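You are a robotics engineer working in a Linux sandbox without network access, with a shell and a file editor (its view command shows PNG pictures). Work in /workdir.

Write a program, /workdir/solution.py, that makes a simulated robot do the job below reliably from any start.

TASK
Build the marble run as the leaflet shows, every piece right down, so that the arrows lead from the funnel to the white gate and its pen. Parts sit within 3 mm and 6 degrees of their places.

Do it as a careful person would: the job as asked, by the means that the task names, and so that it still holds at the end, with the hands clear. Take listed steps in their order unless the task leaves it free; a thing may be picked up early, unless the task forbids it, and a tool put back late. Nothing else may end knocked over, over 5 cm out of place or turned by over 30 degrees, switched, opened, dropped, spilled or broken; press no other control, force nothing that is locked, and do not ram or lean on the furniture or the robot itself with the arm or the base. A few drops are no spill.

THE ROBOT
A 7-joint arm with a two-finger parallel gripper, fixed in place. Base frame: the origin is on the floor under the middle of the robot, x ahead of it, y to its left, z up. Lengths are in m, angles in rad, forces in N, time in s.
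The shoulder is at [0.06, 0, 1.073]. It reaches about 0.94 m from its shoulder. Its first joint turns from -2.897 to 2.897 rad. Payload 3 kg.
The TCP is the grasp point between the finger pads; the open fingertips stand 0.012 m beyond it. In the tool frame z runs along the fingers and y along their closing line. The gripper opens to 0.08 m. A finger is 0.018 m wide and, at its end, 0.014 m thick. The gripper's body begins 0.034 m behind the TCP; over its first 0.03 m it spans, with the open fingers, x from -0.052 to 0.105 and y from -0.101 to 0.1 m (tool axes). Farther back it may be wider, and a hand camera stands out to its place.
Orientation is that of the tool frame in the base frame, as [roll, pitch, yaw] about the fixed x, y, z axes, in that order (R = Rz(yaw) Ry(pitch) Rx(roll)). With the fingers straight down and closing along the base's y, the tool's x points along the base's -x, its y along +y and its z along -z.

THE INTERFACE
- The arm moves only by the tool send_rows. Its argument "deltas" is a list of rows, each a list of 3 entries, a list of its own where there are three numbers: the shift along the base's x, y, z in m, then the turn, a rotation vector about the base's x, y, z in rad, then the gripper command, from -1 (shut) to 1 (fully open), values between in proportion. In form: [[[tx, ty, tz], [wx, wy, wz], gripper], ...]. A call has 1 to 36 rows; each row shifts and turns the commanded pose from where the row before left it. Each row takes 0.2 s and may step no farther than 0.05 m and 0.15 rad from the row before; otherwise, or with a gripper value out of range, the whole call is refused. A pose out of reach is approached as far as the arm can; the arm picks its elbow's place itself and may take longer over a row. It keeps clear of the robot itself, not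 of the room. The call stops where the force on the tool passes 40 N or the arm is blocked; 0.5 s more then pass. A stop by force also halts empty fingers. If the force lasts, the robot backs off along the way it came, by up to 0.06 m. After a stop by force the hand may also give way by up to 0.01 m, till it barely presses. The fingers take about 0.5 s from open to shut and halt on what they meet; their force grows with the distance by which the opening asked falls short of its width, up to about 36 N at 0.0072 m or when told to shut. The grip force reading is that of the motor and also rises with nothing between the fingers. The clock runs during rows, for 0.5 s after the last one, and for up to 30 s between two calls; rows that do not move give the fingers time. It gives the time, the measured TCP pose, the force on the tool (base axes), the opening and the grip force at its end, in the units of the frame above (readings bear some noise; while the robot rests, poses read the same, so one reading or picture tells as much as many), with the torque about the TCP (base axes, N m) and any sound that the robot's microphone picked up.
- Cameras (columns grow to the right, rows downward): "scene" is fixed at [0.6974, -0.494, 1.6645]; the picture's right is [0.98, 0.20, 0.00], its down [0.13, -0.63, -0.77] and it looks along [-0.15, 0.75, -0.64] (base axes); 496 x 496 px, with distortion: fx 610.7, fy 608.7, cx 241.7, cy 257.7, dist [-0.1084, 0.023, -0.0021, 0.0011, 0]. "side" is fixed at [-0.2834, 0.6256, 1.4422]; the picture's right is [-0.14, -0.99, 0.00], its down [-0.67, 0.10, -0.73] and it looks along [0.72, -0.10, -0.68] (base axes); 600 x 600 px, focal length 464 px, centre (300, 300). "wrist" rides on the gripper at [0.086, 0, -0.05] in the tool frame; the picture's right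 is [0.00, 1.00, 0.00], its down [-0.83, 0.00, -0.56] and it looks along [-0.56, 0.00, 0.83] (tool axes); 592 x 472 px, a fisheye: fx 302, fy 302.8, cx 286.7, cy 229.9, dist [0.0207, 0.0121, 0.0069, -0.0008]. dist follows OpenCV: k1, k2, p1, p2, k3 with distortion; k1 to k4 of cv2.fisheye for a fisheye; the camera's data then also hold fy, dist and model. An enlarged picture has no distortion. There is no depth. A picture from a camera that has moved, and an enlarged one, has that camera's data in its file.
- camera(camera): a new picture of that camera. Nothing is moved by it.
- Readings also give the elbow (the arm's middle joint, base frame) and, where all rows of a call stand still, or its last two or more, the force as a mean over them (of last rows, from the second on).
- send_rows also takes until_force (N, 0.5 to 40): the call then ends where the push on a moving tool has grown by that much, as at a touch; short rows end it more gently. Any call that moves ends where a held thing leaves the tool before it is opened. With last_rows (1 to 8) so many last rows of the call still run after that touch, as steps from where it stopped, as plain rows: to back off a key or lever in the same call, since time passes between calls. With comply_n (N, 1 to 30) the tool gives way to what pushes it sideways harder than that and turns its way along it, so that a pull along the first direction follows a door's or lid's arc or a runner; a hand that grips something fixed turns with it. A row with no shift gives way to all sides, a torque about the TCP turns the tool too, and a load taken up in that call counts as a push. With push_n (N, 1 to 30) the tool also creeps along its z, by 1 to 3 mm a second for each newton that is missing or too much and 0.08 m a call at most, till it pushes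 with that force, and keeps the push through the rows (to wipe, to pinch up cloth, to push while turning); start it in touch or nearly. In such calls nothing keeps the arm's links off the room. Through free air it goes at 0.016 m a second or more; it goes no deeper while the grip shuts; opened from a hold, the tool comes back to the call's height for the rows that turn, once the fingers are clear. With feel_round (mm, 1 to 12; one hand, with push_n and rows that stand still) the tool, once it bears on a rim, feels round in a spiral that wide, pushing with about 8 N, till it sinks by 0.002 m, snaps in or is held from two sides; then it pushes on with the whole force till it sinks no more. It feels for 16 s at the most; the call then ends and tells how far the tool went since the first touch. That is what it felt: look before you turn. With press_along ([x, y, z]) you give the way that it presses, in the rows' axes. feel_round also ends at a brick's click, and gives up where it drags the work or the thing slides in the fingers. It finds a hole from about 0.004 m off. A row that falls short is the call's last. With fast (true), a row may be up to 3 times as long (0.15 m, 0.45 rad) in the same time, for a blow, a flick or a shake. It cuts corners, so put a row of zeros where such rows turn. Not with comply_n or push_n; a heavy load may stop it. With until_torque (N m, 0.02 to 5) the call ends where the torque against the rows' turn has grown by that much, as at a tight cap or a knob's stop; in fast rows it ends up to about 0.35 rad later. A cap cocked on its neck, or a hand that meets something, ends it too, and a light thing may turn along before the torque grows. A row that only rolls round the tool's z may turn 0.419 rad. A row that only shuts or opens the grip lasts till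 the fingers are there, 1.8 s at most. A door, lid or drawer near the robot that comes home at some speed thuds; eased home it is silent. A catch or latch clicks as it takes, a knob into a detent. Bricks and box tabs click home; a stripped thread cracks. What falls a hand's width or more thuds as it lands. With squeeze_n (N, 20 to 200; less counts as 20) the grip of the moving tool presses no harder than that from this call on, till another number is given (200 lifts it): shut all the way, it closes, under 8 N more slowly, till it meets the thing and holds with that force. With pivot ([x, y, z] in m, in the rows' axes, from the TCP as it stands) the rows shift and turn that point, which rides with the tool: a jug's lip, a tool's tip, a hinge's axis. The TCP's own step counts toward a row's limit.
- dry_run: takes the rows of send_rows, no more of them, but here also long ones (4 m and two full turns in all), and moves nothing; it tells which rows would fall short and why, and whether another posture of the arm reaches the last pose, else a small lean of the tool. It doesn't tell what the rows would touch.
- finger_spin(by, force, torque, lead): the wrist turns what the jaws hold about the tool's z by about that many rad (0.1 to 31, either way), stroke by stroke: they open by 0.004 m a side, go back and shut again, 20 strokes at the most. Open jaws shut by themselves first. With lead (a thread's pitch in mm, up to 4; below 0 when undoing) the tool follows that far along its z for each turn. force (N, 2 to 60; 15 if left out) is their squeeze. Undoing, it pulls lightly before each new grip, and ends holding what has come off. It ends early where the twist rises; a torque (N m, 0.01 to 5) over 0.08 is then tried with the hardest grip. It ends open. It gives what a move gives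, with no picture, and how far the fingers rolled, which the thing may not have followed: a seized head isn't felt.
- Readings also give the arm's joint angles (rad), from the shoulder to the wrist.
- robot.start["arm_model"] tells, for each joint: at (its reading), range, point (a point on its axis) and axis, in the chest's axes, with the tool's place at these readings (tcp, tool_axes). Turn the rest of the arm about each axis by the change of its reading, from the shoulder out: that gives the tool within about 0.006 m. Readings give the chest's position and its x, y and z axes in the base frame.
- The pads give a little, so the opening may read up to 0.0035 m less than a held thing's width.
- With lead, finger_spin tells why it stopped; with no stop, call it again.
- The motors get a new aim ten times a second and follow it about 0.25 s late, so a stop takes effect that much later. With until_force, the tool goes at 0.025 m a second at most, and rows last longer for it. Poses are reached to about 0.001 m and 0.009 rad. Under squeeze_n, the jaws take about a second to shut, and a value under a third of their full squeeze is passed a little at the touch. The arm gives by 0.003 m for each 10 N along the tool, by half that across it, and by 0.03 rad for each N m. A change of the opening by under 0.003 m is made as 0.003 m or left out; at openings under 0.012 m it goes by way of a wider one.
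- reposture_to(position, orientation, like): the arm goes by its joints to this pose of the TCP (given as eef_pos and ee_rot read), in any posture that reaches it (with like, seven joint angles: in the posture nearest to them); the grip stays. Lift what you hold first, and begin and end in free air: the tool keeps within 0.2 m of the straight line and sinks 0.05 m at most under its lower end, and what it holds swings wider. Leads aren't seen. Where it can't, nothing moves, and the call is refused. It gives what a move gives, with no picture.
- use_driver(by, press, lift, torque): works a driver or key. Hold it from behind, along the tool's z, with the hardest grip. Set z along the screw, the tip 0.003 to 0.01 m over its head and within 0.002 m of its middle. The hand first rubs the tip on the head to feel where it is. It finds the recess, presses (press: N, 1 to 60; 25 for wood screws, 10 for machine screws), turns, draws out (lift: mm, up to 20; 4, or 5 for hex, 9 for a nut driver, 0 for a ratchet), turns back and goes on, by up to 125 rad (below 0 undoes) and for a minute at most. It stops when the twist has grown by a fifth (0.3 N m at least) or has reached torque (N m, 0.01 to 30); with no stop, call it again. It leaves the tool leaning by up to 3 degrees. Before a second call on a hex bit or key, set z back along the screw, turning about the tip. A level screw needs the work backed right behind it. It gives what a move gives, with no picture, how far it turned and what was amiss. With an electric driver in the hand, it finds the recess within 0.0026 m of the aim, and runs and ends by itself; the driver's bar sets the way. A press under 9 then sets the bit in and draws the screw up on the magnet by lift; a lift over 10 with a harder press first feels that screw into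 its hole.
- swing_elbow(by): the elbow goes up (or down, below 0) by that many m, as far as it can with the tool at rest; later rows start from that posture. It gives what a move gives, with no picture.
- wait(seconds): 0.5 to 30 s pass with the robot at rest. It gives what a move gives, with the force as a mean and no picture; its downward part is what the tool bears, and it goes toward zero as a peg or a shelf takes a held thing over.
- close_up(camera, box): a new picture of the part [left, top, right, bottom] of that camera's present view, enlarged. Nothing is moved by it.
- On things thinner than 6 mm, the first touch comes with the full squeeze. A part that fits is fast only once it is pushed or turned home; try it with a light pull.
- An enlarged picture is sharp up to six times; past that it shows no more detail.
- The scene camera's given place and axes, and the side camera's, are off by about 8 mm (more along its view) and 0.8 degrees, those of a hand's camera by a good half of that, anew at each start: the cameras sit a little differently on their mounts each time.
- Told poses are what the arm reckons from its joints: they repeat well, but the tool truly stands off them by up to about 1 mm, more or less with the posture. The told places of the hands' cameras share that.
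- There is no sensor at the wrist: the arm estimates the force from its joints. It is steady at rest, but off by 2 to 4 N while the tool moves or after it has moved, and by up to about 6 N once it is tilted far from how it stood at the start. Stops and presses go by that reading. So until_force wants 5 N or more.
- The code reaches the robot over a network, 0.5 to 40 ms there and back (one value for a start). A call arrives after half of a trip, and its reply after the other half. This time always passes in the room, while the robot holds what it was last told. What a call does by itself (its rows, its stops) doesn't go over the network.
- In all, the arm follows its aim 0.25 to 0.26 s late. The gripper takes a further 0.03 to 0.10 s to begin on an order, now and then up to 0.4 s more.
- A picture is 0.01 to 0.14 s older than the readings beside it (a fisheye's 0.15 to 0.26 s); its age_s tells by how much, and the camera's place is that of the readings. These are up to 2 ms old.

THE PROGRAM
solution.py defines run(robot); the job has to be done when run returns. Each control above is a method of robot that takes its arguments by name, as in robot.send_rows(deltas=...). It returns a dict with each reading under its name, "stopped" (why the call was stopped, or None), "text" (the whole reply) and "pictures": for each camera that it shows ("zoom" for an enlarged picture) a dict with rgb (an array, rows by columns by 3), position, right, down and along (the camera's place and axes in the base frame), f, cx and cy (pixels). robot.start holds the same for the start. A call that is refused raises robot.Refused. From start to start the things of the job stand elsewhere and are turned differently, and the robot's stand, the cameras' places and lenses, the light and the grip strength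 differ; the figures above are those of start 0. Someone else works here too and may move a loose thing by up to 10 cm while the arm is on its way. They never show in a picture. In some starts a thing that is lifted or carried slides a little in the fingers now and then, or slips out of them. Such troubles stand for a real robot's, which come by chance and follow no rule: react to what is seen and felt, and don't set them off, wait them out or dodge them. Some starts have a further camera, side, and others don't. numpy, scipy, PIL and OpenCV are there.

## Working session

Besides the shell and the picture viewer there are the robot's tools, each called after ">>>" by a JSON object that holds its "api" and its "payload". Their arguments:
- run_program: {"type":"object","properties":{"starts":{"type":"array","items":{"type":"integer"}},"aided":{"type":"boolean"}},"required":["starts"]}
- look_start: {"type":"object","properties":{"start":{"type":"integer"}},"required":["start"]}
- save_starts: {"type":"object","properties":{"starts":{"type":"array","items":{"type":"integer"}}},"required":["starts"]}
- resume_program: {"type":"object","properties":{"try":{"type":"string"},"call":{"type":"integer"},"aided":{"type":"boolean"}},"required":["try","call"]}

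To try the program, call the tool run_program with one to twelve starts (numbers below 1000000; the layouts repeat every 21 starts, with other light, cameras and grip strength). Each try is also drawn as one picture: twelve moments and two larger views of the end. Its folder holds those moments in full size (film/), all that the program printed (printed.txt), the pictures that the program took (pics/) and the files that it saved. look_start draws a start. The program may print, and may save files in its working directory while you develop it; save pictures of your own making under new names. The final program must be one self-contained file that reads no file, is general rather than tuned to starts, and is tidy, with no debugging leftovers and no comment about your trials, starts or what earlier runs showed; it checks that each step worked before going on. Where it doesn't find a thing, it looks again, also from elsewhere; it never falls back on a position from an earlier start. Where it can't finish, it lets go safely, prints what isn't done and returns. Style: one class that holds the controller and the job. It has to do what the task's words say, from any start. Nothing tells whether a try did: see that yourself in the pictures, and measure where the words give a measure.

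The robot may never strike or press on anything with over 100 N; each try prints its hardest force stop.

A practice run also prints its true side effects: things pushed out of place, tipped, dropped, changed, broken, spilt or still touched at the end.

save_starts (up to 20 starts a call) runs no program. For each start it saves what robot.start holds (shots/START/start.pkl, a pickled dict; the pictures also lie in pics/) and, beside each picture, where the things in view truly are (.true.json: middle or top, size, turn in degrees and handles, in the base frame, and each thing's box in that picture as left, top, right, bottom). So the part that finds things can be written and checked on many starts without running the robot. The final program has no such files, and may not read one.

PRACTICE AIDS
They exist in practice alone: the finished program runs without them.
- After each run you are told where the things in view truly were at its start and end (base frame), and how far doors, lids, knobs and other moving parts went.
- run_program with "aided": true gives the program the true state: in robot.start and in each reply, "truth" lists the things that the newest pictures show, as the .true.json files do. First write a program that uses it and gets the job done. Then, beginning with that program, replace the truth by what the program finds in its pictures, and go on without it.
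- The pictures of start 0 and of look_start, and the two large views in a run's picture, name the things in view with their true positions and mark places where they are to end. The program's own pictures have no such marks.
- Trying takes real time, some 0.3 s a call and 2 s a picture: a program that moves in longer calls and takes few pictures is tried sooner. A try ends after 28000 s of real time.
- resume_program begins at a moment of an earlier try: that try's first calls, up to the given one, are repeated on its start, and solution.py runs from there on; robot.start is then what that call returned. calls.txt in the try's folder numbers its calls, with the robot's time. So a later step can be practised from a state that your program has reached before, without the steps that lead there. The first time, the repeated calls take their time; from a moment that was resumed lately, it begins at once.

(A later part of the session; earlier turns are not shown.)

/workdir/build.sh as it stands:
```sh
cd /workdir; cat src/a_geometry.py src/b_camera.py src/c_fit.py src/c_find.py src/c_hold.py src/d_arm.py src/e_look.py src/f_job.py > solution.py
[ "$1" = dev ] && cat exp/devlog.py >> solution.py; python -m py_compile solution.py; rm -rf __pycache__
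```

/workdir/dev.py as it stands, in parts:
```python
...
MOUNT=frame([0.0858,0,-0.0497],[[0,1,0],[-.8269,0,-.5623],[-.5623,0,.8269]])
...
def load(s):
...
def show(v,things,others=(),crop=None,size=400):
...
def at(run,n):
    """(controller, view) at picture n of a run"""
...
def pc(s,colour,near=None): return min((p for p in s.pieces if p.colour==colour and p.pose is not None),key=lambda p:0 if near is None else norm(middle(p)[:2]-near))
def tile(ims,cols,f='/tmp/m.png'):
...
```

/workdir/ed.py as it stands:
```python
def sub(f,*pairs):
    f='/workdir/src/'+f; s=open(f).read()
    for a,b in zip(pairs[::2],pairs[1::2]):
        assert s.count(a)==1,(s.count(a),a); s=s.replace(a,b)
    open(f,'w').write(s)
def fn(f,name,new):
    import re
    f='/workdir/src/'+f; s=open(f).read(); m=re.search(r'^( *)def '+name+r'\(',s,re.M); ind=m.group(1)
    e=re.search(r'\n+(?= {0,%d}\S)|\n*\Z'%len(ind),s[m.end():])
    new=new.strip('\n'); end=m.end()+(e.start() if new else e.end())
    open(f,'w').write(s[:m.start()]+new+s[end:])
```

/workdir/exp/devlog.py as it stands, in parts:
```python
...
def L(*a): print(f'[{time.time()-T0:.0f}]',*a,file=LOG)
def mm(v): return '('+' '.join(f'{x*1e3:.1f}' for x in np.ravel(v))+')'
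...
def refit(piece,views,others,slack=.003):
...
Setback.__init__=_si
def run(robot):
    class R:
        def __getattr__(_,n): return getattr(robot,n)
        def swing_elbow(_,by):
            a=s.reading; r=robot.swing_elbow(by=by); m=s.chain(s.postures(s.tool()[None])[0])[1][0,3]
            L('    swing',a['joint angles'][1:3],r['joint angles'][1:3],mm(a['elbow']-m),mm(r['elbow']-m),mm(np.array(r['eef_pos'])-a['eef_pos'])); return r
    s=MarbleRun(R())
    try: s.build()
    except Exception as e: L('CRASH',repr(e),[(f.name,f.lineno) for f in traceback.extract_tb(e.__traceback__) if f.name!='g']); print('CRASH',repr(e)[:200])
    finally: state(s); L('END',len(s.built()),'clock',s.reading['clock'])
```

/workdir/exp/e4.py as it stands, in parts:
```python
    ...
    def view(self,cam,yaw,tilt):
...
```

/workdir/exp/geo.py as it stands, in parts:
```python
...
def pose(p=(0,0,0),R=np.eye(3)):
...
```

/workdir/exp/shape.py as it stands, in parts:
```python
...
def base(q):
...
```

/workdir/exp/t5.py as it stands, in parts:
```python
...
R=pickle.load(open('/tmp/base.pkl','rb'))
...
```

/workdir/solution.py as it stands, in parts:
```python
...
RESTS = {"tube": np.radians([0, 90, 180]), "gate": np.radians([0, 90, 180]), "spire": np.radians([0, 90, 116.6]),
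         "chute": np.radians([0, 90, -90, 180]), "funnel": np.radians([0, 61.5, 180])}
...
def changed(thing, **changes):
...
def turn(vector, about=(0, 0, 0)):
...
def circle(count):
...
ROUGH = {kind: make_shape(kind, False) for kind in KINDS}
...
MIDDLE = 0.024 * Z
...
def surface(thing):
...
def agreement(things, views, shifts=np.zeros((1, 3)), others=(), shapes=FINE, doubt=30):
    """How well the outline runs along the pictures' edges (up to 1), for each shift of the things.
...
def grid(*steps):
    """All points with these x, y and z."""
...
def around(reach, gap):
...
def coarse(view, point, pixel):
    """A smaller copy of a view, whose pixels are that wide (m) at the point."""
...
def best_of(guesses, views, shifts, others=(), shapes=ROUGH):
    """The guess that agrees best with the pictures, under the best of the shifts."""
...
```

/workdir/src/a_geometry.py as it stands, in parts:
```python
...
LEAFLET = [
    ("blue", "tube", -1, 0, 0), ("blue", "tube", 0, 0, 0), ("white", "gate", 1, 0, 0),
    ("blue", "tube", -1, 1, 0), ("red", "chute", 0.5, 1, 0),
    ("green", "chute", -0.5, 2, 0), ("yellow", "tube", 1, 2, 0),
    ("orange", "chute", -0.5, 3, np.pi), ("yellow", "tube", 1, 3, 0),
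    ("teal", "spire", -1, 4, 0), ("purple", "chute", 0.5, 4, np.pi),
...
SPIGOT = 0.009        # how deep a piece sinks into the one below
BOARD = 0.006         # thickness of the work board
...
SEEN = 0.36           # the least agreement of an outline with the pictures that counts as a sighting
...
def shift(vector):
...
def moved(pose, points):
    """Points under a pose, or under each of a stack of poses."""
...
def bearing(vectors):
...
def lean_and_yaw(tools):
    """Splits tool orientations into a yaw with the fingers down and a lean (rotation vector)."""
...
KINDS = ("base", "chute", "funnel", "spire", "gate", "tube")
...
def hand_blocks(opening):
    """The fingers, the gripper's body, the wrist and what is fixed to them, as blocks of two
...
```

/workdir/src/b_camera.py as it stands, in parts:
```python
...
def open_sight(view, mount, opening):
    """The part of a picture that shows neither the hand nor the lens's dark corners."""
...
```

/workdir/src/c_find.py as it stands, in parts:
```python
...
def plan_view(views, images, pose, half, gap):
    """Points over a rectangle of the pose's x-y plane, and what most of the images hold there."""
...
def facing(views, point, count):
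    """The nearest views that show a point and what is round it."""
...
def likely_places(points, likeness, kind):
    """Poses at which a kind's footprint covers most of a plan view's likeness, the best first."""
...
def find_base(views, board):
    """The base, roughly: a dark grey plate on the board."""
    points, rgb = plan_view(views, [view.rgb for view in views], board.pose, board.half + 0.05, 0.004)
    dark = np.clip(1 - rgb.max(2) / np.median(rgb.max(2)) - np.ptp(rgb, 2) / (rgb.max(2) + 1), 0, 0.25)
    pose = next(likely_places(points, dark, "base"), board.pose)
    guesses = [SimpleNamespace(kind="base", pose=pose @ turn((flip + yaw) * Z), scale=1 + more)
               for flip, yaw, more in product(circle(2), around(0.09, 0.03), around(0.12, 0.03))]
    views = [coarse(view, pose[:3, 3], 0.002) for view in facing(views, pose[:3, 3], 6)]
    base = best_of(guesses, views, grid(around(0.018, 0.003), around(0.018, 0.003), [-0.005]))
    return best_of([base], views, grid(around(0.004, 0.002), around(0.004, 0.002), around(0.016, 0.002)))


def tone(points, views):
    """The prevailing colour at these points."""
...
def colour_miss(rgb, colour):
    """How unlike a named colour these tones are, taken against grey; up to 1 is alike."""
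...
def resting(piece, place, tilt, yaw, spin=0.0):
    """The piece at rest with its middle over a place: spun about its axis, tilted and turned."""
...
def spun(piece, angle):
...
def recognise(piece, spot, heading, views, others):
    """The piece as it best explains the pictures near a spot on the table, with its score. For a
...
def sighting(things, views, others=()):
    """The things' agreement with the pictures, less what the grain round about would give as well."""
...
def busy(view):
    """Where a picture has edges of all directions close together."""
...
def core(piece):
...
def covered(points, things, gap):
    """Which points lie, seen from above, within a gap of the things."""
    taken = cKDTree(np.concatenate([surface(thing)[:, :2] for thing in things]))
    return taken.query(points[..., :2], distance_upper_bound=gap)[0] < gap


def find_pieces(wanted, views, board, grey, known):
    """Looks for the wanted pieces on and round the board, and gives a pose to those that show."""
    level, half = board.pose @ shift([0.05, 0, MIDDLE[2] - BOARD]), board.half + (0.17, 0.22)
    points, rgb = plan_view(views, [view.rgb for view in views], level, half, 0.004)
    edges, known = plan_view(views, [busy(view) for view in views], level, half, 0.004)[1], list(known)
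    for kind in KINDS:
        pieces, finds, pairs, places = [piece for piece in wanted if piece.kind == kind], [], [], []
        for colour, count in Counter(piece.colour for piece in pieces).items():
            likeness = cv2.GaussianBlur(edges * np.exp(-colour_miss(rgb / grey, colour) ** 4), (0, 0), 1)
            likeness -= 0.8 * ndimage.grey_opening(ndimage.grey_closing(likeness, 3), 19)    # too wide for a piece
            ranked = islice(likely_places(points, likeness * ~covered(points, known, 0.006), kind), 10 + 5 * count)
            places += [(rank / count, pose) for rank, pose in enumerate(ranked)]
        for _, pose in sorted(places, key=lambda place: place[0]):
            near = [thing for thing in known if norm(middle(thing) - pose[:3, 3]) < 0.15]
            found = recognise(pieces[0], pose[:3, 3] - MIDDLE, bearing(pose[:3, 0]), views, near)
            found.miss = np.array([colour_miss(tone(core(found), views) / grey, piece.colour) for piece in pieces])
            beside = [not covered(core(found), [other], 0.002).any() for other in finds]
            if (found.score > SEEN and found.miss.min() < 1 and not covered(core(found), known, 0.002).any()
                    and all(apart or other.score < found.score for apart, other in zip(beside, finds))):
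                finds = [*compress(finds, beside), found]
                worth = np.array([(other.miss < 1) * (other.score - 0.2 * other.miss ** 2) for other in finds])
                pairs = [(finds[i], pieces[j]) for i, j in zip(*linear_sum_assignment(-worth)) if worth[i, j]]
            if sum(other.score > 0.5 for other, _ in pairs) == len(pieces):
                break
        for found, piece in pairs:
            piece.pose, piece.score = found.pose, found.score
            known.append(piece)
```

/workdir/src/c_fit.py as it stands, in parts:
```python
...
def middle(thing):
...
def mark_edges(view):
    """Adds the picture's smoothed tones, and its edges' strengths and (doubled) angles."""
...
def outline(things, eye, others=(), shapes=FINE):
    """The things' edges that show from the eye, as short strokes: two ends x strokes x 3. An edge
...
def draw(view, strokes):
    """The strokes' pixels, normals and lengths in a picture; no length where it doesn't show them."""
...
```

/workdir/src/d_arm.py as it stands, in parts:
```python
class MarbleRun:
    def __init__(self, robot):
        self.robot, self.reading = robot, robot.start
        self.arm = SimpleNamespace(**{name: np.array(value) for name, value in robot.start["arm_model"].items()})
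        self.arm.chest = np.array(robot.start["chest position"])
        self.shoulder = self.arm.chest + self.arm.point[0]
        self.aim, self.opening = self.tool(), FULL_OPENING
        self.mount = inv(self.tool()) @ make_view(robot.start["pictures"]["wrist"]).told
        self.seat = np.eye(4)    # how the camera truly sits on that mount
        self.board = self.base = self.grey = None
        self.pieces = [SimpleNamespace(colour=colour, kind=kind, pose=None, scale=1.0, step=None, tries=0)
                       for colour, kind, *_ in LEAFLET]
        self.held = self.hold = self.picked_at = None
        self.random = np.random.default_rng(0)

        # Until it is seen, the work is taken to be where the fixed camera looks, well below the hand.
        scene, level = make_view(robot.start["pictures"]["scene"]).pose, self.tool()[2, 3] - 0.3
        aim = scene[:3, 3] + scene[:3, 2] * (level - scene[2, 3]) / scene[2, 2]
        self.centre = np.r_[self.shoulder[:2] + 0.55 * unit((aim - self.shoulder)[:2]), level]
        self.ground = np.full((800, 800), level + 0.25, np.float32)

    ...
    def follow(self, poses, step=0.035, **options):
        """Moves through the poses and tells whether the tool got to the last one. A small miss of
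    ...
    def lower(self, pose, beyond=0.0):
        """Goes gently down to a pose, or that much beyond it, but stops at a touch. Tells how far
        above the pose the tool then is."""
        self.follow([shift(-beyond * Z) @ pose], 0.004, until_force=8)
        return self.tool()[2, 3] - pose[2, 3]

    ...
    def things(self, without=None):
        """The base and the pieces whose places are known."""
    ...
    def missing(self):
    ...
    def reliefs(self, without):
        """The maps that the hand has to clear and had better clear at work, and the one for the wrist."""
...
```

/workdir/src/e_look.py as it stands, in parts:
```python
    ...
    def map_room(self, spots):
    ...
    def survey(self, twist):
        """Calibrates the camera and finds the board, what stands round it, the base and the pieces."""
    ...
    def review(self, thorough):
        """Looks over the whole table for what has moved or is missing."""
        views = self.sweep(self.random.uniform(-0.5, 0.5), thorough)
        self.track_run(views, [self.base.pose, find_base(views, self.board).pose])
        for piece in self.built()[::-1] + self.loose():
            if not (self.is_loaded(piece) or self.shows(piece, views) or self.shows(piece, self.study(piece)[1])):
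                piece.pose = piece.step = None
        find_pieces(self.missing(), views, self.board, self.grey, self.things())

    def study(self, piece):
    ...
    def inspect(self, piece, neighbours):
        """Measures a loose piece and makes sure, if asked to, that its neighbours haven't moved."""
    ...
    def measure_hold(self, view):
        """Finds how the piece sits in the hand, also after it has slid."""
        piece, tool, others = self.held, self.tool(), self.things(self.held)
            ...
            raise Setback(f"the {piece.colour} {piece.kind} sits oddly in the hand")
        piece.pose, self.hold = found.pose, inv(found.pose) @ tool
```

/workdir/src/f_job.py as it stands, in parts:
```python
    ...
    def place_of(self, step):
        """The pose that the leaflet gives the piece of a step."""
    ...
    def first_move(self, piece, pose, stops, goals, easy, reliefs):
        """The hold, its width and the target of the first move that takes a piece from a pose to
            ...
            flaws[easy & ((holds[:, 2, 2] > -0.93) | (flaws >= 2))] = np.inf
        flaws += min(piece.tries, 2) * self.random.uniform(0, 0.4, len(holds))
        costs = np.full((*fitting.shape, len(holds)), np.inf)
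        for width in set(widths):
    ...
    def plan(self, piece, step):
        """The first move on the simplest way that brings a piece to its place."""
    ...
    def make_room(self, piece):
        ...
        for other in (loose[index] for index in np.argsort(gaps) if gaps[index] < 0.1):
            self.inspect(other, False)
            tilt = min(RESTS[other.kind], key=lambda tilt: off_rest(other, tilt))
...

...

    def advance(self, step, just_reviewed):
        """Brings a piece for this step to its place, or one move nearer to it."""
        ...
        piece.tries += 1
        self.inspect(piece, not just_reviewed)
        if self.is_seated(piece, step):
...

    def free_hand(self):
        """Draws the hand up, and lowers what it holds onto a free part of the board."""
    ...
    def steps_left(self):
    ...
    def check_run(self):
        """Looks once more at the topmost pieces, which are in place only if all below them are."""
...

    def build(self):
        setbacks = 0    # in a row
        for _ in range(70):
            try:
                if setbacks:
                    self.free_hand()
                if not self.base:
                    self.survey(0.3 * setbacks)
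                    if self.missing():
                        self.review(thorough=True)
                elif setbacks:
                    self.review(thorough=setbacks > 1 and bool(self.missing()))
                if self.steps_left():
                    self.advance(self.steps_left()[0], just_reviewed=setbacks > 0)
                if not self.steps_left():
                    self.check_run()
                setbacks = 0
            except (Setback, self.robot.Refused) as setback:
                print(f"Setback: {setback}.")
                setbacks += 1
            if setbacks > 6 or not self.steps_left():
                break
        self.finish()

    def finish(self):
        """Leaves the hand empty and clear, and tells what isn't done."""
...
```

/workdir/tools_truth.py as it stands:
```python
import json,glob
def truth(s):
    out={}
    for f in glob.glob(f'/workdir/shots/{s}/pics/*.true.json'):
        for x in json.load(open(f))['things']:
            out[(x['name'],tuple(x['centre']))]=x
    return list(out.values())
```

```bash
cd /workdir && export OMP_NUM_THREADS=1 OPENBLAS_NUM_THREADS=1; python - <<'E'
from ed import *
sub('e_look.py','''        piece.pose, self.hold = found.pose, inv(found.pose) @ tool
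''','''        if piece.kind != "chute":    # a round piece's spin hardly shows from here, and the pads keep it
            found = spun(found, -bearing((inv(piece.pose) @ found.pose)[:3, 0]))
        piece.pose, self.hold = found.pose, inv(found.pose) @ tool
''')
sub('d_arm.py','self.follow([shift(-beyond * Z) @ pose], 0.004, until_force=8)','self.follow([shift(-beyond * Z) @ pose], 0.0025, until_force=8)',
 '''        self.random = np.random.default_rng(0)
''','''        self.setbacks = 0    # in a row
        self.random = np.random.default_rng(0)
''')
sub('f_job.py','''        flaws += min(piece.tries, 2) * self.random.uniform(0, 0.4, len(holds))
''','''            flaws[moved(holds, hand_blocks(widths.max())[[0, 3], 0].reshape(-1, 3))[..., 2].min(1) < SPIGOT + 0.001] = np.inf
        flaws += self.random.uniform(0, 0.4 + 0.3 * self.setbacks, len(holds))    # so as not to repeat a bad hold
''')
fn('f_job.py','build','''    def build(self):
        for _ in range(90):
            try:
                if self.setbacks:
                    self.free_hand()
                if not self.base:
                    self.survey(0.3 * self.setbacks)
                    if self.missing():
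                        self.review(thorough=True)
                elif self.setbacks:
                    self.review(thorough=self.setbacks > 1 and bool(self.missing()))
                if self.steps_left():
                    self.advance(self.steps_left()[0])
                if not self.steps_left():
                    self.check_run()
                self.setbacks = 0
            except (Setback, self.robot.Refused) as setback:
                print(f"Setback: {setback}.")
                self.setbacks += 1
            if self.setbacks > 9 or not self.steps_left():
                break
        self.finish()
''')
sub('f_job.py','def advance(self, step, just_reviewed):','def advance(self, step):','self.inspect(piece, not just_reviewed)','self.inspect(piece, neighbours=not self.setbacks)','self.inspect(other, False)','self.inspect(other, neighbours=False)')
E
python - <<'E'
from dev import *
run='024_start11'
s,_=at(run,215); p=pc(s,'pink'); print(middle(p),np.degrees(np.arccos(p.pose[2,2])),p.score)
V=[at(run,n)[1] for n in range(186,194)]
F=facing(V,middle(p),7); print([v.n for v in F]); print(refit(p,F,s.things(p)).score, colour_miss(tone(core(p),V)/s.grey,'pink'))
r=recognise(p,np.r_[middle(p)[:2],s.board.pose[2,3]-BOARD],0,V,s.things(p)); print(r.score,middle(r),r.pose[2,2])
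tile([show(v,[p],s.things(p),size=300) for v in F],4)
E
```

```text
Traceback (most recent call last):
  File "<stdin>", line 3, in <module>
  File "/workdir/dev.py", line 45, in pc
    def pc(s,colour,near=None): return min((p for p in s.pieces if p.colour==colour and p.pose is not None),key=lambda p:0 if near is None else norm(middle(p)[:2]-near))
                                       ~~~^^^^^^^^^^^^^^^^^^^^^^^^^^^^^^^^^^^^^^^^^^^^^^^^^^^^^^^^^^^^^^^^^^^^^^^^^^^^^^^^^^^^^^^^^^^^^^^^^^^^^^^^^^^^^^^^^^^^^^^^^^^^^^^
ValueError: min() iterable argument is empty
```

View /tmp/m.png

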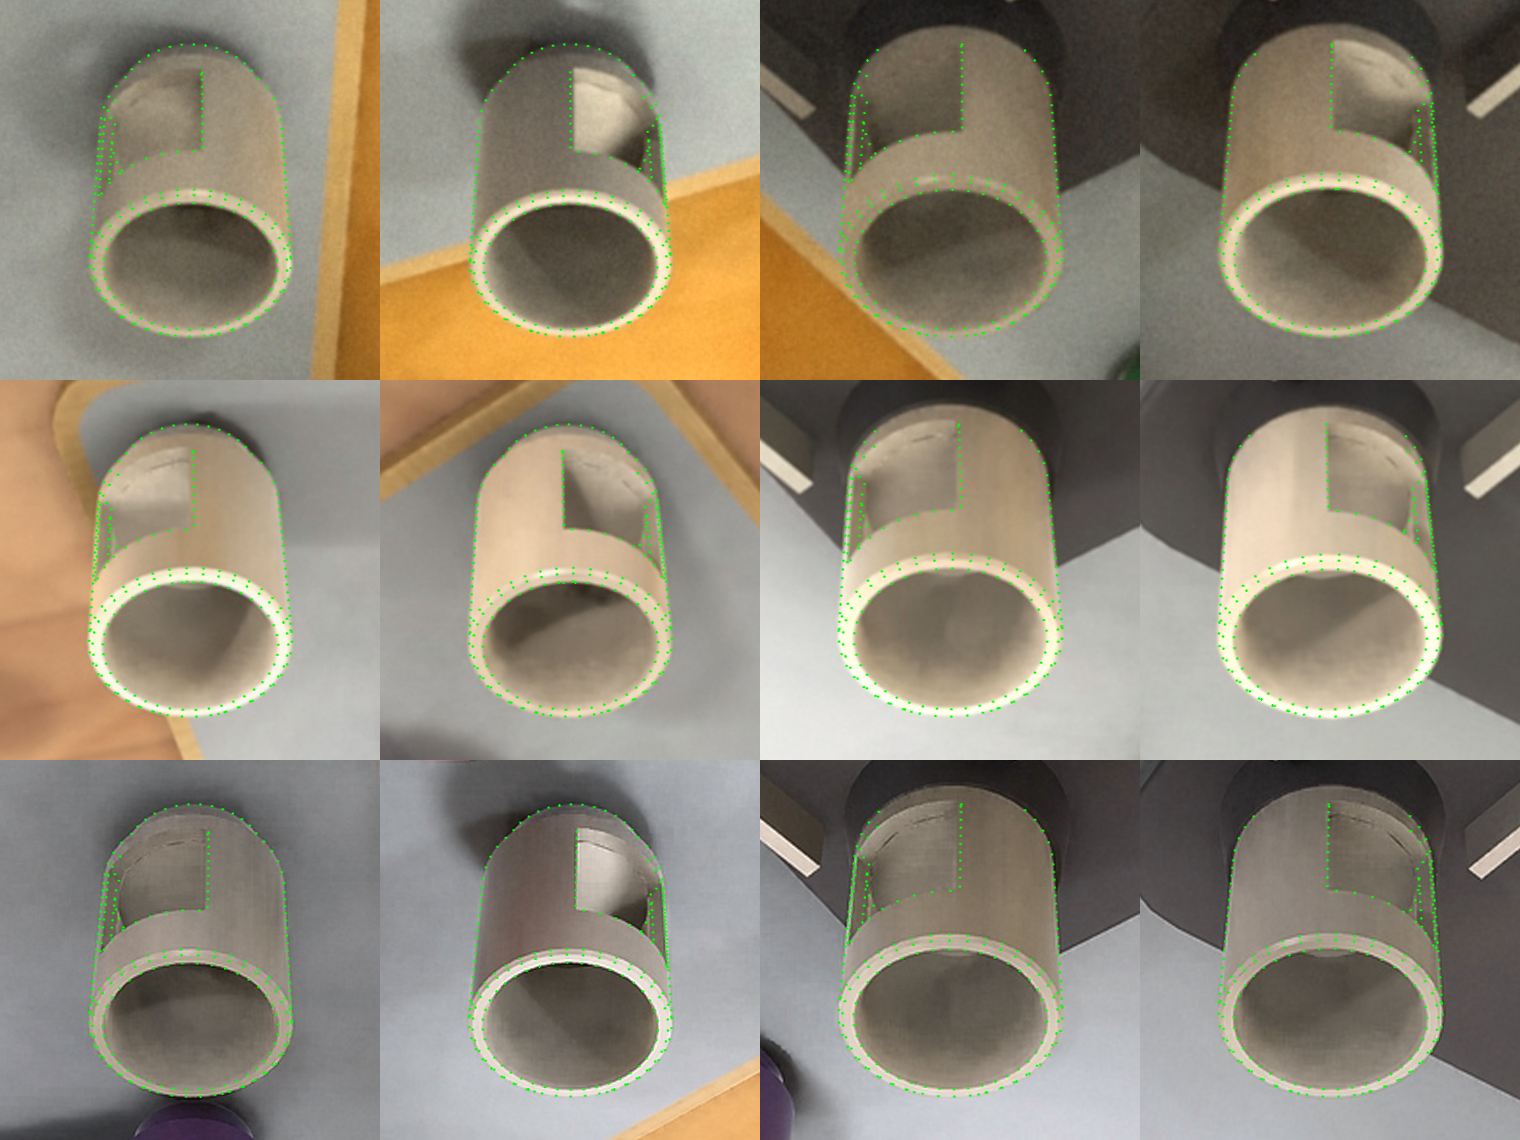

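```bash
cd /workdir && export OMP_NUM_THREADS=1 OPENBLAS_NUM_THREADS=1; grep "pick pink" runs/024_start11/log.txt | tail -1; python - <<'E'
from dev import *
run='024_start11'
s,_=at(run,222); p=pc(s,'pink'); print(middle(p),np.degrees(np.arccos(p.pose[2,2])),p.score)
V=[at(run,n)[1] for n in range(186,194)]
F=facing(V,middle(p),7); print([v.n for v in F]); print(refit(p,F,s.things(p)).score, colour_miss(tone(core(p),V)/s.grey,'pink'),[float(colour_miss(tone(core(p),[v])/s.grey,'pink').round(2)) for v in F])
r=recognise(p,np.r_[middle(p)[:2],s.board.pose[2,3]-BOARD],0,V,s.things(p)); print(r.score,middle(r),r.pose[2,2])
tile([show(v,[p],s.things(p),size=250) for v in F],4)
E
```

```text
[1371]    refit pick pink 0.75 (0.6 -0.3 -0.5)(-0.1 -0.0 -0.2) [222]
[ 0.695 -0.25   0.764] 0.295981973049026 0.6298180504321672
[192, 187, 193, 188, 191, 190]
0.6426810679421305 1.1862193 [0.6399999856948853, 0.7900000214576721, 0.5299999713897705, 2.259999990463257, 0.03999999910593033, 0.10999999940395355]
0.6435858876046545 [ 0.695 -0.25   0.764] 0.9999357301779727
```

```bash
cd /workdir && export OMP_NUM_THREADS=1 OPENBLAS_NUM_THREADS=1; python - <<'E'
from ed import *
fn('c_find.py','resting','''def resting(piece, place, tilt, yaw, spin=0.0, pitch=0.0):
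    """The piece at rest with its middle over a place: spun about its axis, tilted and turned."""
    attitude = turn(yaw * Z) @ turn(pitch * Y) @ turn(tilt * X) @ turn(spin * Z)
    piece = changed(piece, pose=attitude @ shift(-piece.scale * MIDDLE))
    return changed(piece, pose=shift(place - surface(piece)[:, 2].min() * Z) @ piece.pose)
''')
fn('c_find.py','recognise','''def recognise(piece, spot, heading, views, others, propped=False):
    """The piece as it best explains the pictures near a spot on the table, with its score. For a
    chute, the heading is about that of its length. Propped on other things, it may lie anyhow."""
    views = facing(views, spot + MIDDLE, 7)
    small, guesses = [coarse(view, spot, 0.0018 if propped else 0.0014) for view in views[:5]], []
    tilts, pitches, rises, gap = RESTS[piece.kind], [0], [0, BOARD, 2 * BOARD], 0.0025
    if propped:
        tilts, pitches = (circle(12), around(0.44, 0.11)) if piece.kind == "chute" else (circle(24)[:13], [0])
        rises, gap = np.arange(0, 0.045, 0.004), 0.0035
    shifts = grid(around(0.0175, gap), around(0.0175, gap), rises)
    for tilt in tilts:
        if piece.kind == "chute":
            yaws = heading + around(0.21, 28 * gap) + circle(2)[:, None]
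        else:
            yaws = circle(24).reshape(4, 6) if np.sin(tilt) > 0.1 else [[0]]
        for near in yaws:
            poses = [resting(piece, spot, tilt, yaw, 0, pitch) for yaw, pitch in product(near, pitches)]
            guess = best_of(poses, small, shifts)
            if piece.kind == "gate":
                guess = best_of([spun(guess, spin) for spin in circle(16)], small, grid(*[around(0.002, 0.002)] * 3))
            guesses.append(changed(guess, score=agreement([guess], small, others=others, shapes=ROUGH)[0]))
    guesses = sorted(guesses, key=lambda guess: -guess.score)[:6]
    fits = [refit(guess, views, others) for guess in guesses if guess.score > max(0.8 * guesses[0].score, 0.3)]
    return max(fits, key=lambda found: found.score + 0.04 * found.pose[2, 2], default=guesses[0])
''')
sub('c_find.py','def find_pieces(wanted, views, board, grey, known):','def find_pieces(wanted, views, board, grey, known, propped=False):',
'''and gives a pose to those that show."""''','''and gives a pose to those that show.
    If they may be propped, it also looks on top of known things of other colours."""''',
'''        for colour, count in Counter(piece.colour for piece in pieces).items():
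''','''        counts = Counter(piece.colour for piece in pieces)
        taken = [thing for thing in known if thing.colour in counts or not propped]
        for colour, count in counts.items():
''',
'''            ranked = islice(likely_places(points, likeness * ~covered(points, known, 0.006), kind), 10 + 5 * count)
''','''            likeness *= ~covered(points, taken, 0.006)
            ranked = islice(likely_places(points, likeness, kind), 5 * count + (0 if propped else 10))
''',
'bearing(pose[:3, 0]), views, near)','bearing(pose[:3, 0]), views, near, propped)',
'''            found.miss = np.array([colour_miss(tone(core(found), views) / grey, piece.colour) for piece in pieces])
''','''            tones = np.array([tone(core(found), [view]) for view in facing(views, middle(found), 9) or views]) / grey
            found.miss = np.array([np.median(colour_miss(tones, piece.colour)) for piece in pieces])
''',
'not covered(core(found), known, 0.002).any()','not covered(core(found), taken, 0.002).any()',
'''    taken = cKDTree(np.concatenate([surface(thing)[:, :2] for thing in things]))''','''    taken = cKDTree(np.concatenate([np.empty((0, 3)), *map(surface, things)])[:, :2])''',
'SimpleNamespace(kind="base", pose','SimpleNamespace(colour="grey", kind="base", pose')
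sub('e_look.py','''        find_pieces(self.missing(), views, self.board, self.grey, self.things())
''','''        for propped in (False, True) if thorough else (False,):
            find_pieces(self.missing(), views, self.board, self.grey, self.things(), propped)
''')
sub('../exp/devlog.py','''        def swing_elbow(''','''        def send_rows(_,deltas,**k):
            if not s.held: F['at']=None; F['n']=0
            elif FAULT and 'until_force' not in k:
                if F['at'] is None: F['at']=RNG.integers(2,38) if RNG.random()<FAULT else 1e9
                i=F['at']-F['n']; F['n']+=len(deltas)
                if 0<=i<len(deltas):
                    g=min(1.,2*(s.reading['gripper_width']+.006)/.08-1); z=[0,0,0]
                    if i: robot.send_rows(deltas=deltas[:i])
                    r=robot.send_rows(deltas=[deltas[i],[*deltas[i][:2],g],[z,z,g],[z,z,g],[[0,0,.03],z,g],[z,z,g],[z,z,-1.]]); L('DROP at',mm(r['eef_pos'])); return r
            return robot.send_rows(deltas=deltas,**k)
        def swing_elbow(''','def run(robot):\n','FAULT=0.0\ndef run(robot):\n    F={}; RNG=np.random.default_rng()\n')
E
cat >> build.sh <<'E'
[ -n "$2" ] && sed -i "s/^FAULT=0.0/FAULT=$2/" solution.py; true
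E
cat exp/t5.py
```

```text
exec(open('/workdir/dev.py').read())
R=pickle.load(open('/tmp/base.pkl','rb'))
def one(s):
    V=load(s); M,P,b,base=R[s]; t=time.time()
    for v in V: v.pose=v.told@M; v.free=open_sight(v,MOUNT@M,.08); mark_edges(v)
    W=[SimpleNamespace(colour=c,kind=k,pose=None,scale=base.scale) for c,k,*_ in LEAFLET]
    W.sort(key=lambda p:(-len(SURFACE[p.kind]),p.colour))
    find_pieces(W,V,b,tone(surface(base),V),[base])
    print(s,f'{time.time()-t:.0f}s',' '.join(p.colour[0]+(':'+err(s,p) if p.pose is not None else ':NONE')+f'({getattr(p,"score",0)*100:.0f})' for p in W),flush=True)
    return W
from multiprocessing import Pool
S=[int(a) for a in sys.argv[1:]] or sorted(RUNS)
pickle.dump(dict(zip(S,Pool(2).map(one,S,1))),open('/tmp/pieces.pkl','wb'))
```

```bash
cd /workdir && export OMP_NUM_THREADS=1 OPENBLAS_NUM_THREADS=1; python - <<'E'
from ed import *
sub('f_job.py','''            flaws[moved(holds, hand_blocks(widths.max())[[0, 3], 0].reshape(-1, 3))[..., 2].min(1) < SPIGOT + 0.001] = np.inf
''','''            tips = moved(holds, hand_blocks(widths.max())[[0, 3], 0].reshape(-1, 3))[..., 2].min(1)
            flaws[(widths > 0.028) & (tips < piece.scale * SPIGOT + 0.0005)] = np.inf    # they would rub the column
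''')
sub('../exp/t5.py','M,P,b,base=R[s];','M,P,b,base=R[s]; base.colour="grey";')
E
ls /tmp/base.pkl && timeout 560 python exp/t5.py
```

```text
/tmp/base.pkl
1 12s g:1(62) o:1(61) p:1(61) r:2(63) p:1(63) w:2(58) b:1(77) b:1(76) b:1(75) y:0(69) y:1(72) y:2(72) t:1(69)
0 13s g:3(58) o:3(57) p:1(60) r:2(60) p:1(62) w:2(51) b:2(78) b:2(55) b:1(75) y:2(69) y:1(70) y:2(71) t:2(61)
3 11s g:1(60) o:1(61) p:1(59) r:0(61) p:1(67) w:2(55) b:2(75) b:2(78) b:1(72) y:0(69) y:1(66) y:1(63) t:1(64)
4 10s g:2(64) o:1(61) p:1(63) r:3(61) p:1(68) w:0(62) b:1(77) b:1(78) b:3(59) y:2(65) y:1(60) y:2(67) t:2(59)
2 30s g:1(63) o:1(64) p:1(56) r:1(64) p:1(59) w:3(56) b:3(75) b:1(73) b:2(70) y:839t89(51) y:1(60) y:2(65) t:5(58)
5 22s g:1(59) o:1(58) p:2(57) r:2(63) p:1(62) w:1(57) b:2(73) b:1(77) b:0(70) y:1(71) y:3(64) y:0(54) t:0(67)
9 16s g:0(61) o:1(57) p:1(61) r:1(64) p:1(67) w:2(57) b:1(72) b:1(71) b:1(72) y:1(57) y:0(56) y:1(67) t:1(47)
11 11s g:2(60) o:2(61) p:5(59) r:1(55) p:2(62) w:2(52) b:2(74) b:3(72) b:2(76) y:2(71) y:2(70) y:2(74) t:2(65)
10 31s g:4(56) o:3(59) p:3(58) r:1(59) p:3(54) w:5(50) b:3(70) b:3(70) b:3(77) y:4(59) y:5(58) y:4(58) t:2(61)
13 17s g:1(61) o:2(63) p:1(62) r:2(66) p:2(67) w:2(61) b:2(74) b:1(71) b:2(78) y:2(74) y:2(66) y:2(56) t:2(47)
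15 25s g:1(61) o:1(62) p:1(60) r:1(58) p:1(70) w:3(57) b:1(79) b:1(73) b:1(73) y:1(71) y:1(71) y:1(48) t:1(64)
17 25s g:2(62) o:1(60) p:2(57) r:1(63) p:2(60) w:3(63) b:4(73) b:3(73) b:4(63) y:3(70) y:2(64) y:1(49) t:3(64)
20 15s g:1(55) o:1(58) p:1(56) r:1(59) p:0(55) w:3(54) b:1(68) b:1(57) b:1(59) y:1(72) y:1(71) y:1(63) t:1(49)
```

```bash
cd /workdir && export OMP_NUM_THREADS=1 OPENBLAS_NUM_THREADS=1; timeout 570 python exp/p1.py 2>&1 | cut -c1-260 | tail -16
```

```text
1 28s
0 36s blue park0 [40, -50]; red park0 [-17, -20]; green park0 [-13, -15];
2 30s yellow park0 [-34, 55];
3 31s red park0 [13, 15];
4 39s blue park90 [-15, -15]; blue park0 [40, -50]; green park0 [1, 0]; teal NONE 3s; purple park0 [-6, -5];
5 33s white park90 [16, 15]; white park0 [35, -55]; yellow park90 [15, 15]; yellow park0 [40, -50];
10 29s red park0 [-12, -15];
9 37s green park0 [5, 5]; yellow park0 [50, -40]; teal park117 [-5, -3]; teal [57, -60]; yellow park0 [-35, 55];
11 29s white park0 [-30, 60]; red park0 [-27, -30];
13 35s white park90 [19, 20]; white park0 [-30, 60]; teal NONE 3s; yellow park90 [-16, -15]; yellow park0 [45, -45];
15 35s red park0 [45, -45]; purple park0 [-10, -10]; yellow park90 [-5, -5]; yellow park0 [-30, 60];
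17 32s blue park90 [-25, -25]; blue park0 [45, -45]; yellow park0 [43, -45];
20 34s blue park90 [-5, -5]; blue park0 [40, -50]; blue park90 [-21, -20]; blue park0 [50, -40];
```

```bash
cd /workdir && export OMP_NUM_THREADS=1 OPENBLAS_NUM_THREADS=1; python - <<'E'
from ed import *
sub('f_job.py','tips < piece.scale * SPIGOT + 0.0005','tips < piece.scale * SPIGOT - 0.0012')
from dev import *
R=pickle.load(open('/tmp/base.pkl','rb')); W=pickle.load(open('/tmp/pieces.pkl','rb'))[2]
V=load(2); M,P,b,base=R[2]
for v in V: v.pose=v.told@M; v.free=open_sight(v,MOUNT@M,.08); mark_edges(v)
g=tone(surface(base),V); ims=[]
for p in W:
    if p.colour=='yellow':
        F=facing(V,middle(p),9); print(middle(p),moved(inv(b.pose),middle(p)),p.score,len(F),np.array([colour_miss(tone(core(p),[v])/g,'yellow') for v in F]),colour_miss(tone(core(p),V)/g,'yellow'))
        if p.score<.55: ims+=[show(v,[p],size=250) for v in F[:6]]
tile(ims,6)
E
cat exp/p1.py
```

```text
[0.412 0.285 0.778] [-0.135  0.401  0.023] 0.5112082474091593 3 [0.028 0.082 0.052] 0.28756037
[ 0.549 -0.575  0.771] [ 0.    -0.46   0.016] 0.6020226872322313 7 [0.267 0.096 0.156 0.016 0.159 0.127 0.167] 0.13092889
[ 0.408 -0.554  0.77 ] [-0.14  -0.438  0.015] 0.6484353358541528 6 [0.062 0.028 0.115 0.14  0.021 0.066] 0.02199332
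# offline planning on the surveyed layouts
exec(open('/workdir/dev.py').read())
R=pickle.load(open('/tmp/base.pkl','rb')); W=pickle.load(open('/tmp/pieces.pkl','rb'))
def one(s):
    st=pickle.load(open(f'/workdir/shots/{s}/start.pkl','rb')); m=MarbleRun(SimpleNamespace(start=st)); m.reading=dict(st)
    M,P,m.board,m.base=R[s]; m.pieces=W[s]; m.map_room(P); out=[]
    for p in m.pieces: p.step=None; p.tries=0
    def travel(g):
        sp=m.postures(m.way_to(g))[1].min()
        if sp<0: out.append(f'!way{sp:.2f}')
        m.reading.update(eef_pos=g[:3,3],ee_rot=Rotation.from_matrix(g[:3,:3]).as_euler('xyz'))
    m.travel=travel; m.picture=lambda *a:None; t0=time.time(); m.sweep(0)
    for k in range(13):
        place=m.place_of(k)[:3,3]
        p=min((p for p in m.pieces if p.colour==LEAFLET[k][0] and p.step is None),key=lambda p:norm(middle(p)-place)-p.pose[2,2])
        for n in range(4):
            m.study(p); t=time.time(); mv=m.plan(p,k); t=time.time()-t
            if not mv: out.append(f'{p.colour} NONE {t:.0f}s;'); break
            le=[round(np.degrees(norm(lean_and_yaw(x@mv.hold)[0])*np.sign((x@mv.hold)[2,0]))) for x in (p.pose,mv.target)]
            if not mv.final or max(np.abs(le))>22: out.append(f"{p.colour}{'' if mv.final else ' park%.0f'%np.degrees(np.arccos(mv.target[2,2]))} {le};")
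            m.reading['gripper_width']=mv.width; travel(shift(.04*Z)@p.pose@mv.hold); m.held,m.hold=p,mv.hold; travel(shift(.04*Z)@mv.target@mv.hold); m.held=None
            p.pose=mv.target
            if mv.final: break
        p.pose=m.place_of(k); p.step=k; m.study(p)
    print(s,f'{time.time()-t0:.0f}s',*out,flush=True)
from multiprocessing import Pool
Pool(2).map(one,[int(a) for a in sys.argv[1:]] or sorted(W),1)
```

View /tmp/m.png

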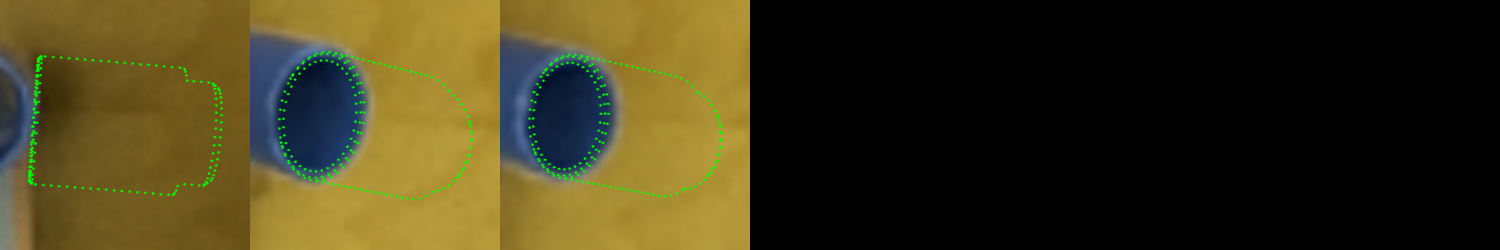

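```bash
cd /workdir && export OMP_NUM_THREADS=1 OPENBLAS_NUM_THREADS=1; python - <<'E'
from ed import *
fn('c_find.py','find_pieces','''def unexplained(view, things):
    """A copy of a view without the edges that these things account for."""
    angles = view.angles.copy()
    if things:
        pixels, _, lengths = draw(view, outline(things, view.pose[:3, 3]))
        for pixel in pixels[lengths > 0].round().astype(int).tolist():
            cv2.circle(angles, pixel, 2, (0, 0), -1)
    return changed(view, angles=angles)


def nearby(things, point):
    return [thing for thing in things if norm(middle(thing) - point) < (0.25 if thing.kind == "base" else 0.15)]


def search_places(pieces, places, views, grey, known, taken, propped):
    """Looks for pieces of one kind at these places, and pairs what it finds with them by colour."""
    finds, pairs = [], []
    for place in places:
        spot, heading = place[:3, 3] - MIDDLE, bearing(place[:3, 0])
        found = recognise(pieces[0], spot, heading, views, nearby(known, spot), propped)
        showing = facing(views, middle(found), 7)
        if found.score < SEEN or not showing or covered(core(found), taken, 0.002).any():
            continue
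        apart = [not covered(core(found), [other], 0.002).any() for other in finds]
        others = nearby([*known, *compress(finds, apart)], spot)
        found.score = sighting([found], [unexplained(view, others) for view in showing], others)
        tones = np.array([tone(core(found), [view]) for view in showing]) / grey
        found.miss = np.array([np.median(colour_miss(tones, piece.colour)) for piece in pieces])
        to_beat = max([SEEN] + [other.score for other, clear in zip(finds, apart) if not clear])
        if found.score > to_beat and found.miss.min() < 1:
            finds = [*compress(finds, apart), found]
            worth = np.array([(other.miss < 1) * (other.score - 0.2 * other.miss ** 2) for other in finds])
            pairs = [(finds[i], pieces[j]) for i, j in zip(*linear_sum_assignment(-worth)) if worth[i, j]]
        if sum(other.score > 0.5 for other, _ in pairs) == len(pieces):
            break
    return pairs


def find_pieces(wanted, views, board, grey, known, propped=False):
    """Looks for the wanted pieces on and round the board, and gives a pose to those that show.
    If they may be propped, it also looks on top of known things of other colours."""
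    level, half = board.pose @ shift([0.05, 0, MIDDLE[2] - BOARD]), board.half + (0.17, 0.22)
    points, rgb = plan_view(views, [view.rgb for view in views], level, half, 0.004)
    edges, known = plan_view(views, [busy(view) for view in views], level, half, 0.004)[1], list(known)
    for kind in KINDS:
        pieces, places = [piece for piece in wanted if piece.kind == kind], []
        counts = Counter(piece.colour for piece in pieces)
        taken = [thing for thing in known if thing.colour in counts or not propped]
        for colour, count in counts.items():
            likeness = cv2.GaussianBlur(edges * np.exp(-colour_miss(rgb / grey, colour) ** 4), (0, 0), 1)
            likeness -= 0.8 * ndimage.grey_opening(ndimage.grey_closing(likeness, 3), 19)    # too wide for a piece
            likeness *= ~covered(points, taken, 0.006)
            ranked = islice(likely_places(points, likeness, kind), 5 * count + (0 if propped else 10))
            places += [(rank / count, pose) for rank, pose in enumerate(ranked)]
        places = [pose for _, pose in sorted(places, key=lambda place: place[0])]
        for found, piece in search_places(pieces, places, views, grey, known, taken, propped):
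            piece.pose, piece.score = found.pose, found.score
            known.append(piece)
''')
E
timeout 560 python exp/t5.py | sed 's/[a-z]:[0-5](\([5-9][0-9]\))//g' | tr -s ' '
```

```text
1 12s 
0 13s 
3 11s 
4 10s 
2 30s y:1(45) 
5 21s 
9 14s t:1(47)
11 17s 
10 30s 
13 17s t:2(47)
15 24s 
17 24s y:1(49) 
20 14s t:7(49)
```

```bash
cd /workdir && export OMP_NUM_THREADS=1 OPENBLAS_NUM_THREADS=1; cat > exp/p2.py <<'E'
# offline planning for every resting attitude of every kind, at random free places
exec(open('/workdir/dev.py').read())
R=pickle.load(open('/tmp/base.pkl','rb')); W=pickle.load(open('/tmp/pieces.pkl','rb'))
def one(s):
    st=pickle.load(open(f'/workdir/shots/{s}/start.pkl','rb')); m=MarbleRun(SimpleNamespace(start=st)); m.reading=dict(st)
    M,P,m.board,m.base=R[s]; m.pieces=W[s]; m.map_room(P); out=[]; rng=np.random.default_rng(s)
    for p in m.pieces: p.step=None; p.tries=0
    for k in range(13):
        p=[p for p in m.pieces if p.colour==LEAFLET[k][0] and p.step is None][0]
        if k in (2,7,8,9,12):
            for tilt in RESTS[p.kind][1:]:
                while True:
                    spot=moved(m.board.pose,np.r_[rng.uniform(-1,1,2)*m.board.half,0]); q=resting(p,spot,tilt,rng.uniform(0,7),0 if p.kind=='chute' else rng.uniform(0,7))
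                    if not covered(surface(q),m.things(p),.02).any(): break
                p.pose=q.pose; seq=f'{p.kind}{np.degrees(tilt):.0f}'
                for n in range(6):
                    mv=m.plan(p,k)
                    if not mv: seq+='>NONE'; break
                    p.pose=mv.target; seq+='>'+('F%.0f'%np.degrees(norm(lean_and_yaw(mv.target@mv.hold)[0])) if mv.final else '%.0f'%np.degrees(np.arccos(mv.target[2,2].clip(-1,1))))
                    if mv.final: break
                out.append(seq)
        p.pose=m.place_of(k); p.step=k
    print(s,round(m.base.scale,2),*out,flush=True)
from multiprocessing import Pool
Pool(2).map(one,[int(a) for a in sys.argv[1:]] or sorted(W),1)
E
timeout 570 python exp/p2.py 11 9 13 1 0 17
```

```text
11 0.93 gate90>90>0>F5 gate180>90>0>F5 chute90>NONE chute-90>0>F5 chute180>NONE tube90>NONE tube180>NONE spire90>0>F5 spire117>NONE funnel62>0>F5 funnel180>NONE
9 1.06 gate90>0>F5 gate180>90>0>F15 chute90>90>0>F5 chute-90>0>F5 chute180>NONE tube90>0>F5 tube180>NONE spire90>90>0>F5 spire117>117>F60 funnel62>F20 funnel180>NONE
13 0.98 gate90>0>F5 gate180>NONE chute90>90>0>F10 chute-90>90>0>F5 chute180>NONE tube90>0>F10 tube180>NONE spire90>F55 spire117>NONE funnel62>62>0>F5 funnel180>NONE
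1 1.05 gate90>0>F5 gate180>90>0>F5 chute90>90>0>F5 chute-90>0>F5 chute180>NONE tube90>90>0>F5 tube180>NONE spire90>90>0>F5 spire117>117>F60 funnel62>F20 funnel180>NONE
0 0.94 gate90>F50 gate180>NONE chute90>0>F10 chute-90>0>F0 chute180>NONE tube90>0>F15 tube180>NONE spire90>NONE spire117>117>F60 funnel62>F20 funnel180>NONE
17 1.0 gate90>90>0>F15 gate180>NONE chute90>0>F5 chute-90>90>0>F10 chute180>NONE tube90>0>F5 tube180>NONE spire90>90>0>F10 spire117>117>F60 funnel62>F20 funnel180>NONE
```

```bash
cd /workdir && export OMP_NUM_THREADS=1 OPENBLAS_NUM_THREADS=1; cat > exp/p3.py <<'E'
exec(open('/workdir/dev.py').read())
R=pickle.load(open('/tmp/base.pkl','rb')); W=pickle.load(open('/tmp/pieces.pkl','rb'))
def one(s):
    st=pickle.load(open(f'/workdir/shots/{s}/start.pkl','rb')); m=MarbleRun(SimpleNamespace(start=st)); m.reading=dict(st)
    M,P,m.board,m.base=R[s]; m.pieces=W[s]; m.map_room(P); out=[]; rng=np.random.default_rng(s)
    for p in m.pieces: p.step=None; p.tries=0
    for k in range(13):
        p=[p for p in m.pieces if p.colour==LEAFLET[k][0] and p.step is None][0]
        if k in (2,7,8,9,12):
            for tilt in RESTS[p.kind][1:]:
                while True:
                    spot=moved(m.board.pose,np.r_[rng.uniform(-1,1,2)*m.board.half,0]); q=resting(p,spot,tilt,rng.uniform(0,7),0 if p.kind=='chute' else rng.uniform(0,7))
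                    if not covered(surface(q),m.things(p),.02).any(): break
                p.pose=q.pose
                if tilt>3 or (s in(11,13) and p.kind!='gate'):
                    rel=m.reliefs(p); o=f'{p.kind}{np.degrees(tilt):.0f} d{cKDTree(surface(m.base)[:,:2]).query(spot[:2])[0]:.2f} R{norm((spot-m.shoulder)[:2]):.2f}'
                    for t in (tilt,np.pi/2 if tilt>3 else 0):
                        mv=m.first_move(p,p.pose,[t],None,False,rel)
                        o+=' -' if not mv else ' '+str([round(np.degrees(norm(lean_and_yaw(x@mv.hold)[0])*np.sign((x@mv.hold)[2,0]))) for x in (p.pose,mv.target)])
                    out.append(o+';')
        p.pose=m.place_of(k); p.step=k
    print(s,round(m.base.scale,2),*out,flush=True)
from multiprocessing import Pool
Pool(2).map(one,[int(a) for a in sys.argv[1:]] or sorted(W),1)
E
timeout 570 python exp/p3.py 11 9 13 17
```

```text
9 1.06 gate180 d0.16 R0.45 [10, 10] [-40, 50]; chute180 d0.18 R0.51 [15, 15] -; tube180 d0.05 R0.64 [-5, -5] -; funnel180 d0.10 R0.59 - -;
11 0.93 gate180 d0.21 R0.56 [5, 5] [-40, 50]; chute90 d0.08 R0.76 - -; chute-90 d0.13 R0.53 [5, 5] [45, -45]; chute180 d0.10 R0.64 [0, 0] -; tube90 d0.14 R0.84 - -; tube180 d0.16 R0.83 [-15, -15] -; spire90 d0.20 R0.54 [10, 10] [50, -40]; spire117 d0.09 R0.76 [-7, -7] -; funnel62 d0.12 R0.59 [6, 6] [16, -45]; funnel180 d0.08 R0.75 - -;
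17 1.0 gate180 d0.06 R0.39 [-15, -15] -; chute180 d0.21 R0.43 [15, 15] -; tube180 d0.04 R0.53 [-15, -15] -; funnel180 d0.06 R0.59 - -;
13 0.98 gate180 d0.07 R0.41 [-10, -10] -; chute90 d0.09 R0.67 [5, 5] -; chute-90 d0.20 R0.73 [-5, -5] -; chute180 d0.20 R0.60 [5, 5] -; tube90 d0.18 R0.72 [0, 0] [50, -40]; tube180 d0.11 R0.55 [-5, -5] -; spire90 d0.08 R0.54 [0, 0] -; spire117 d0.06 R0.53 - -; funnel62 d0.09 R0.68 [18, 18] -; funnel180 d0.10 R0.57 - -;
```

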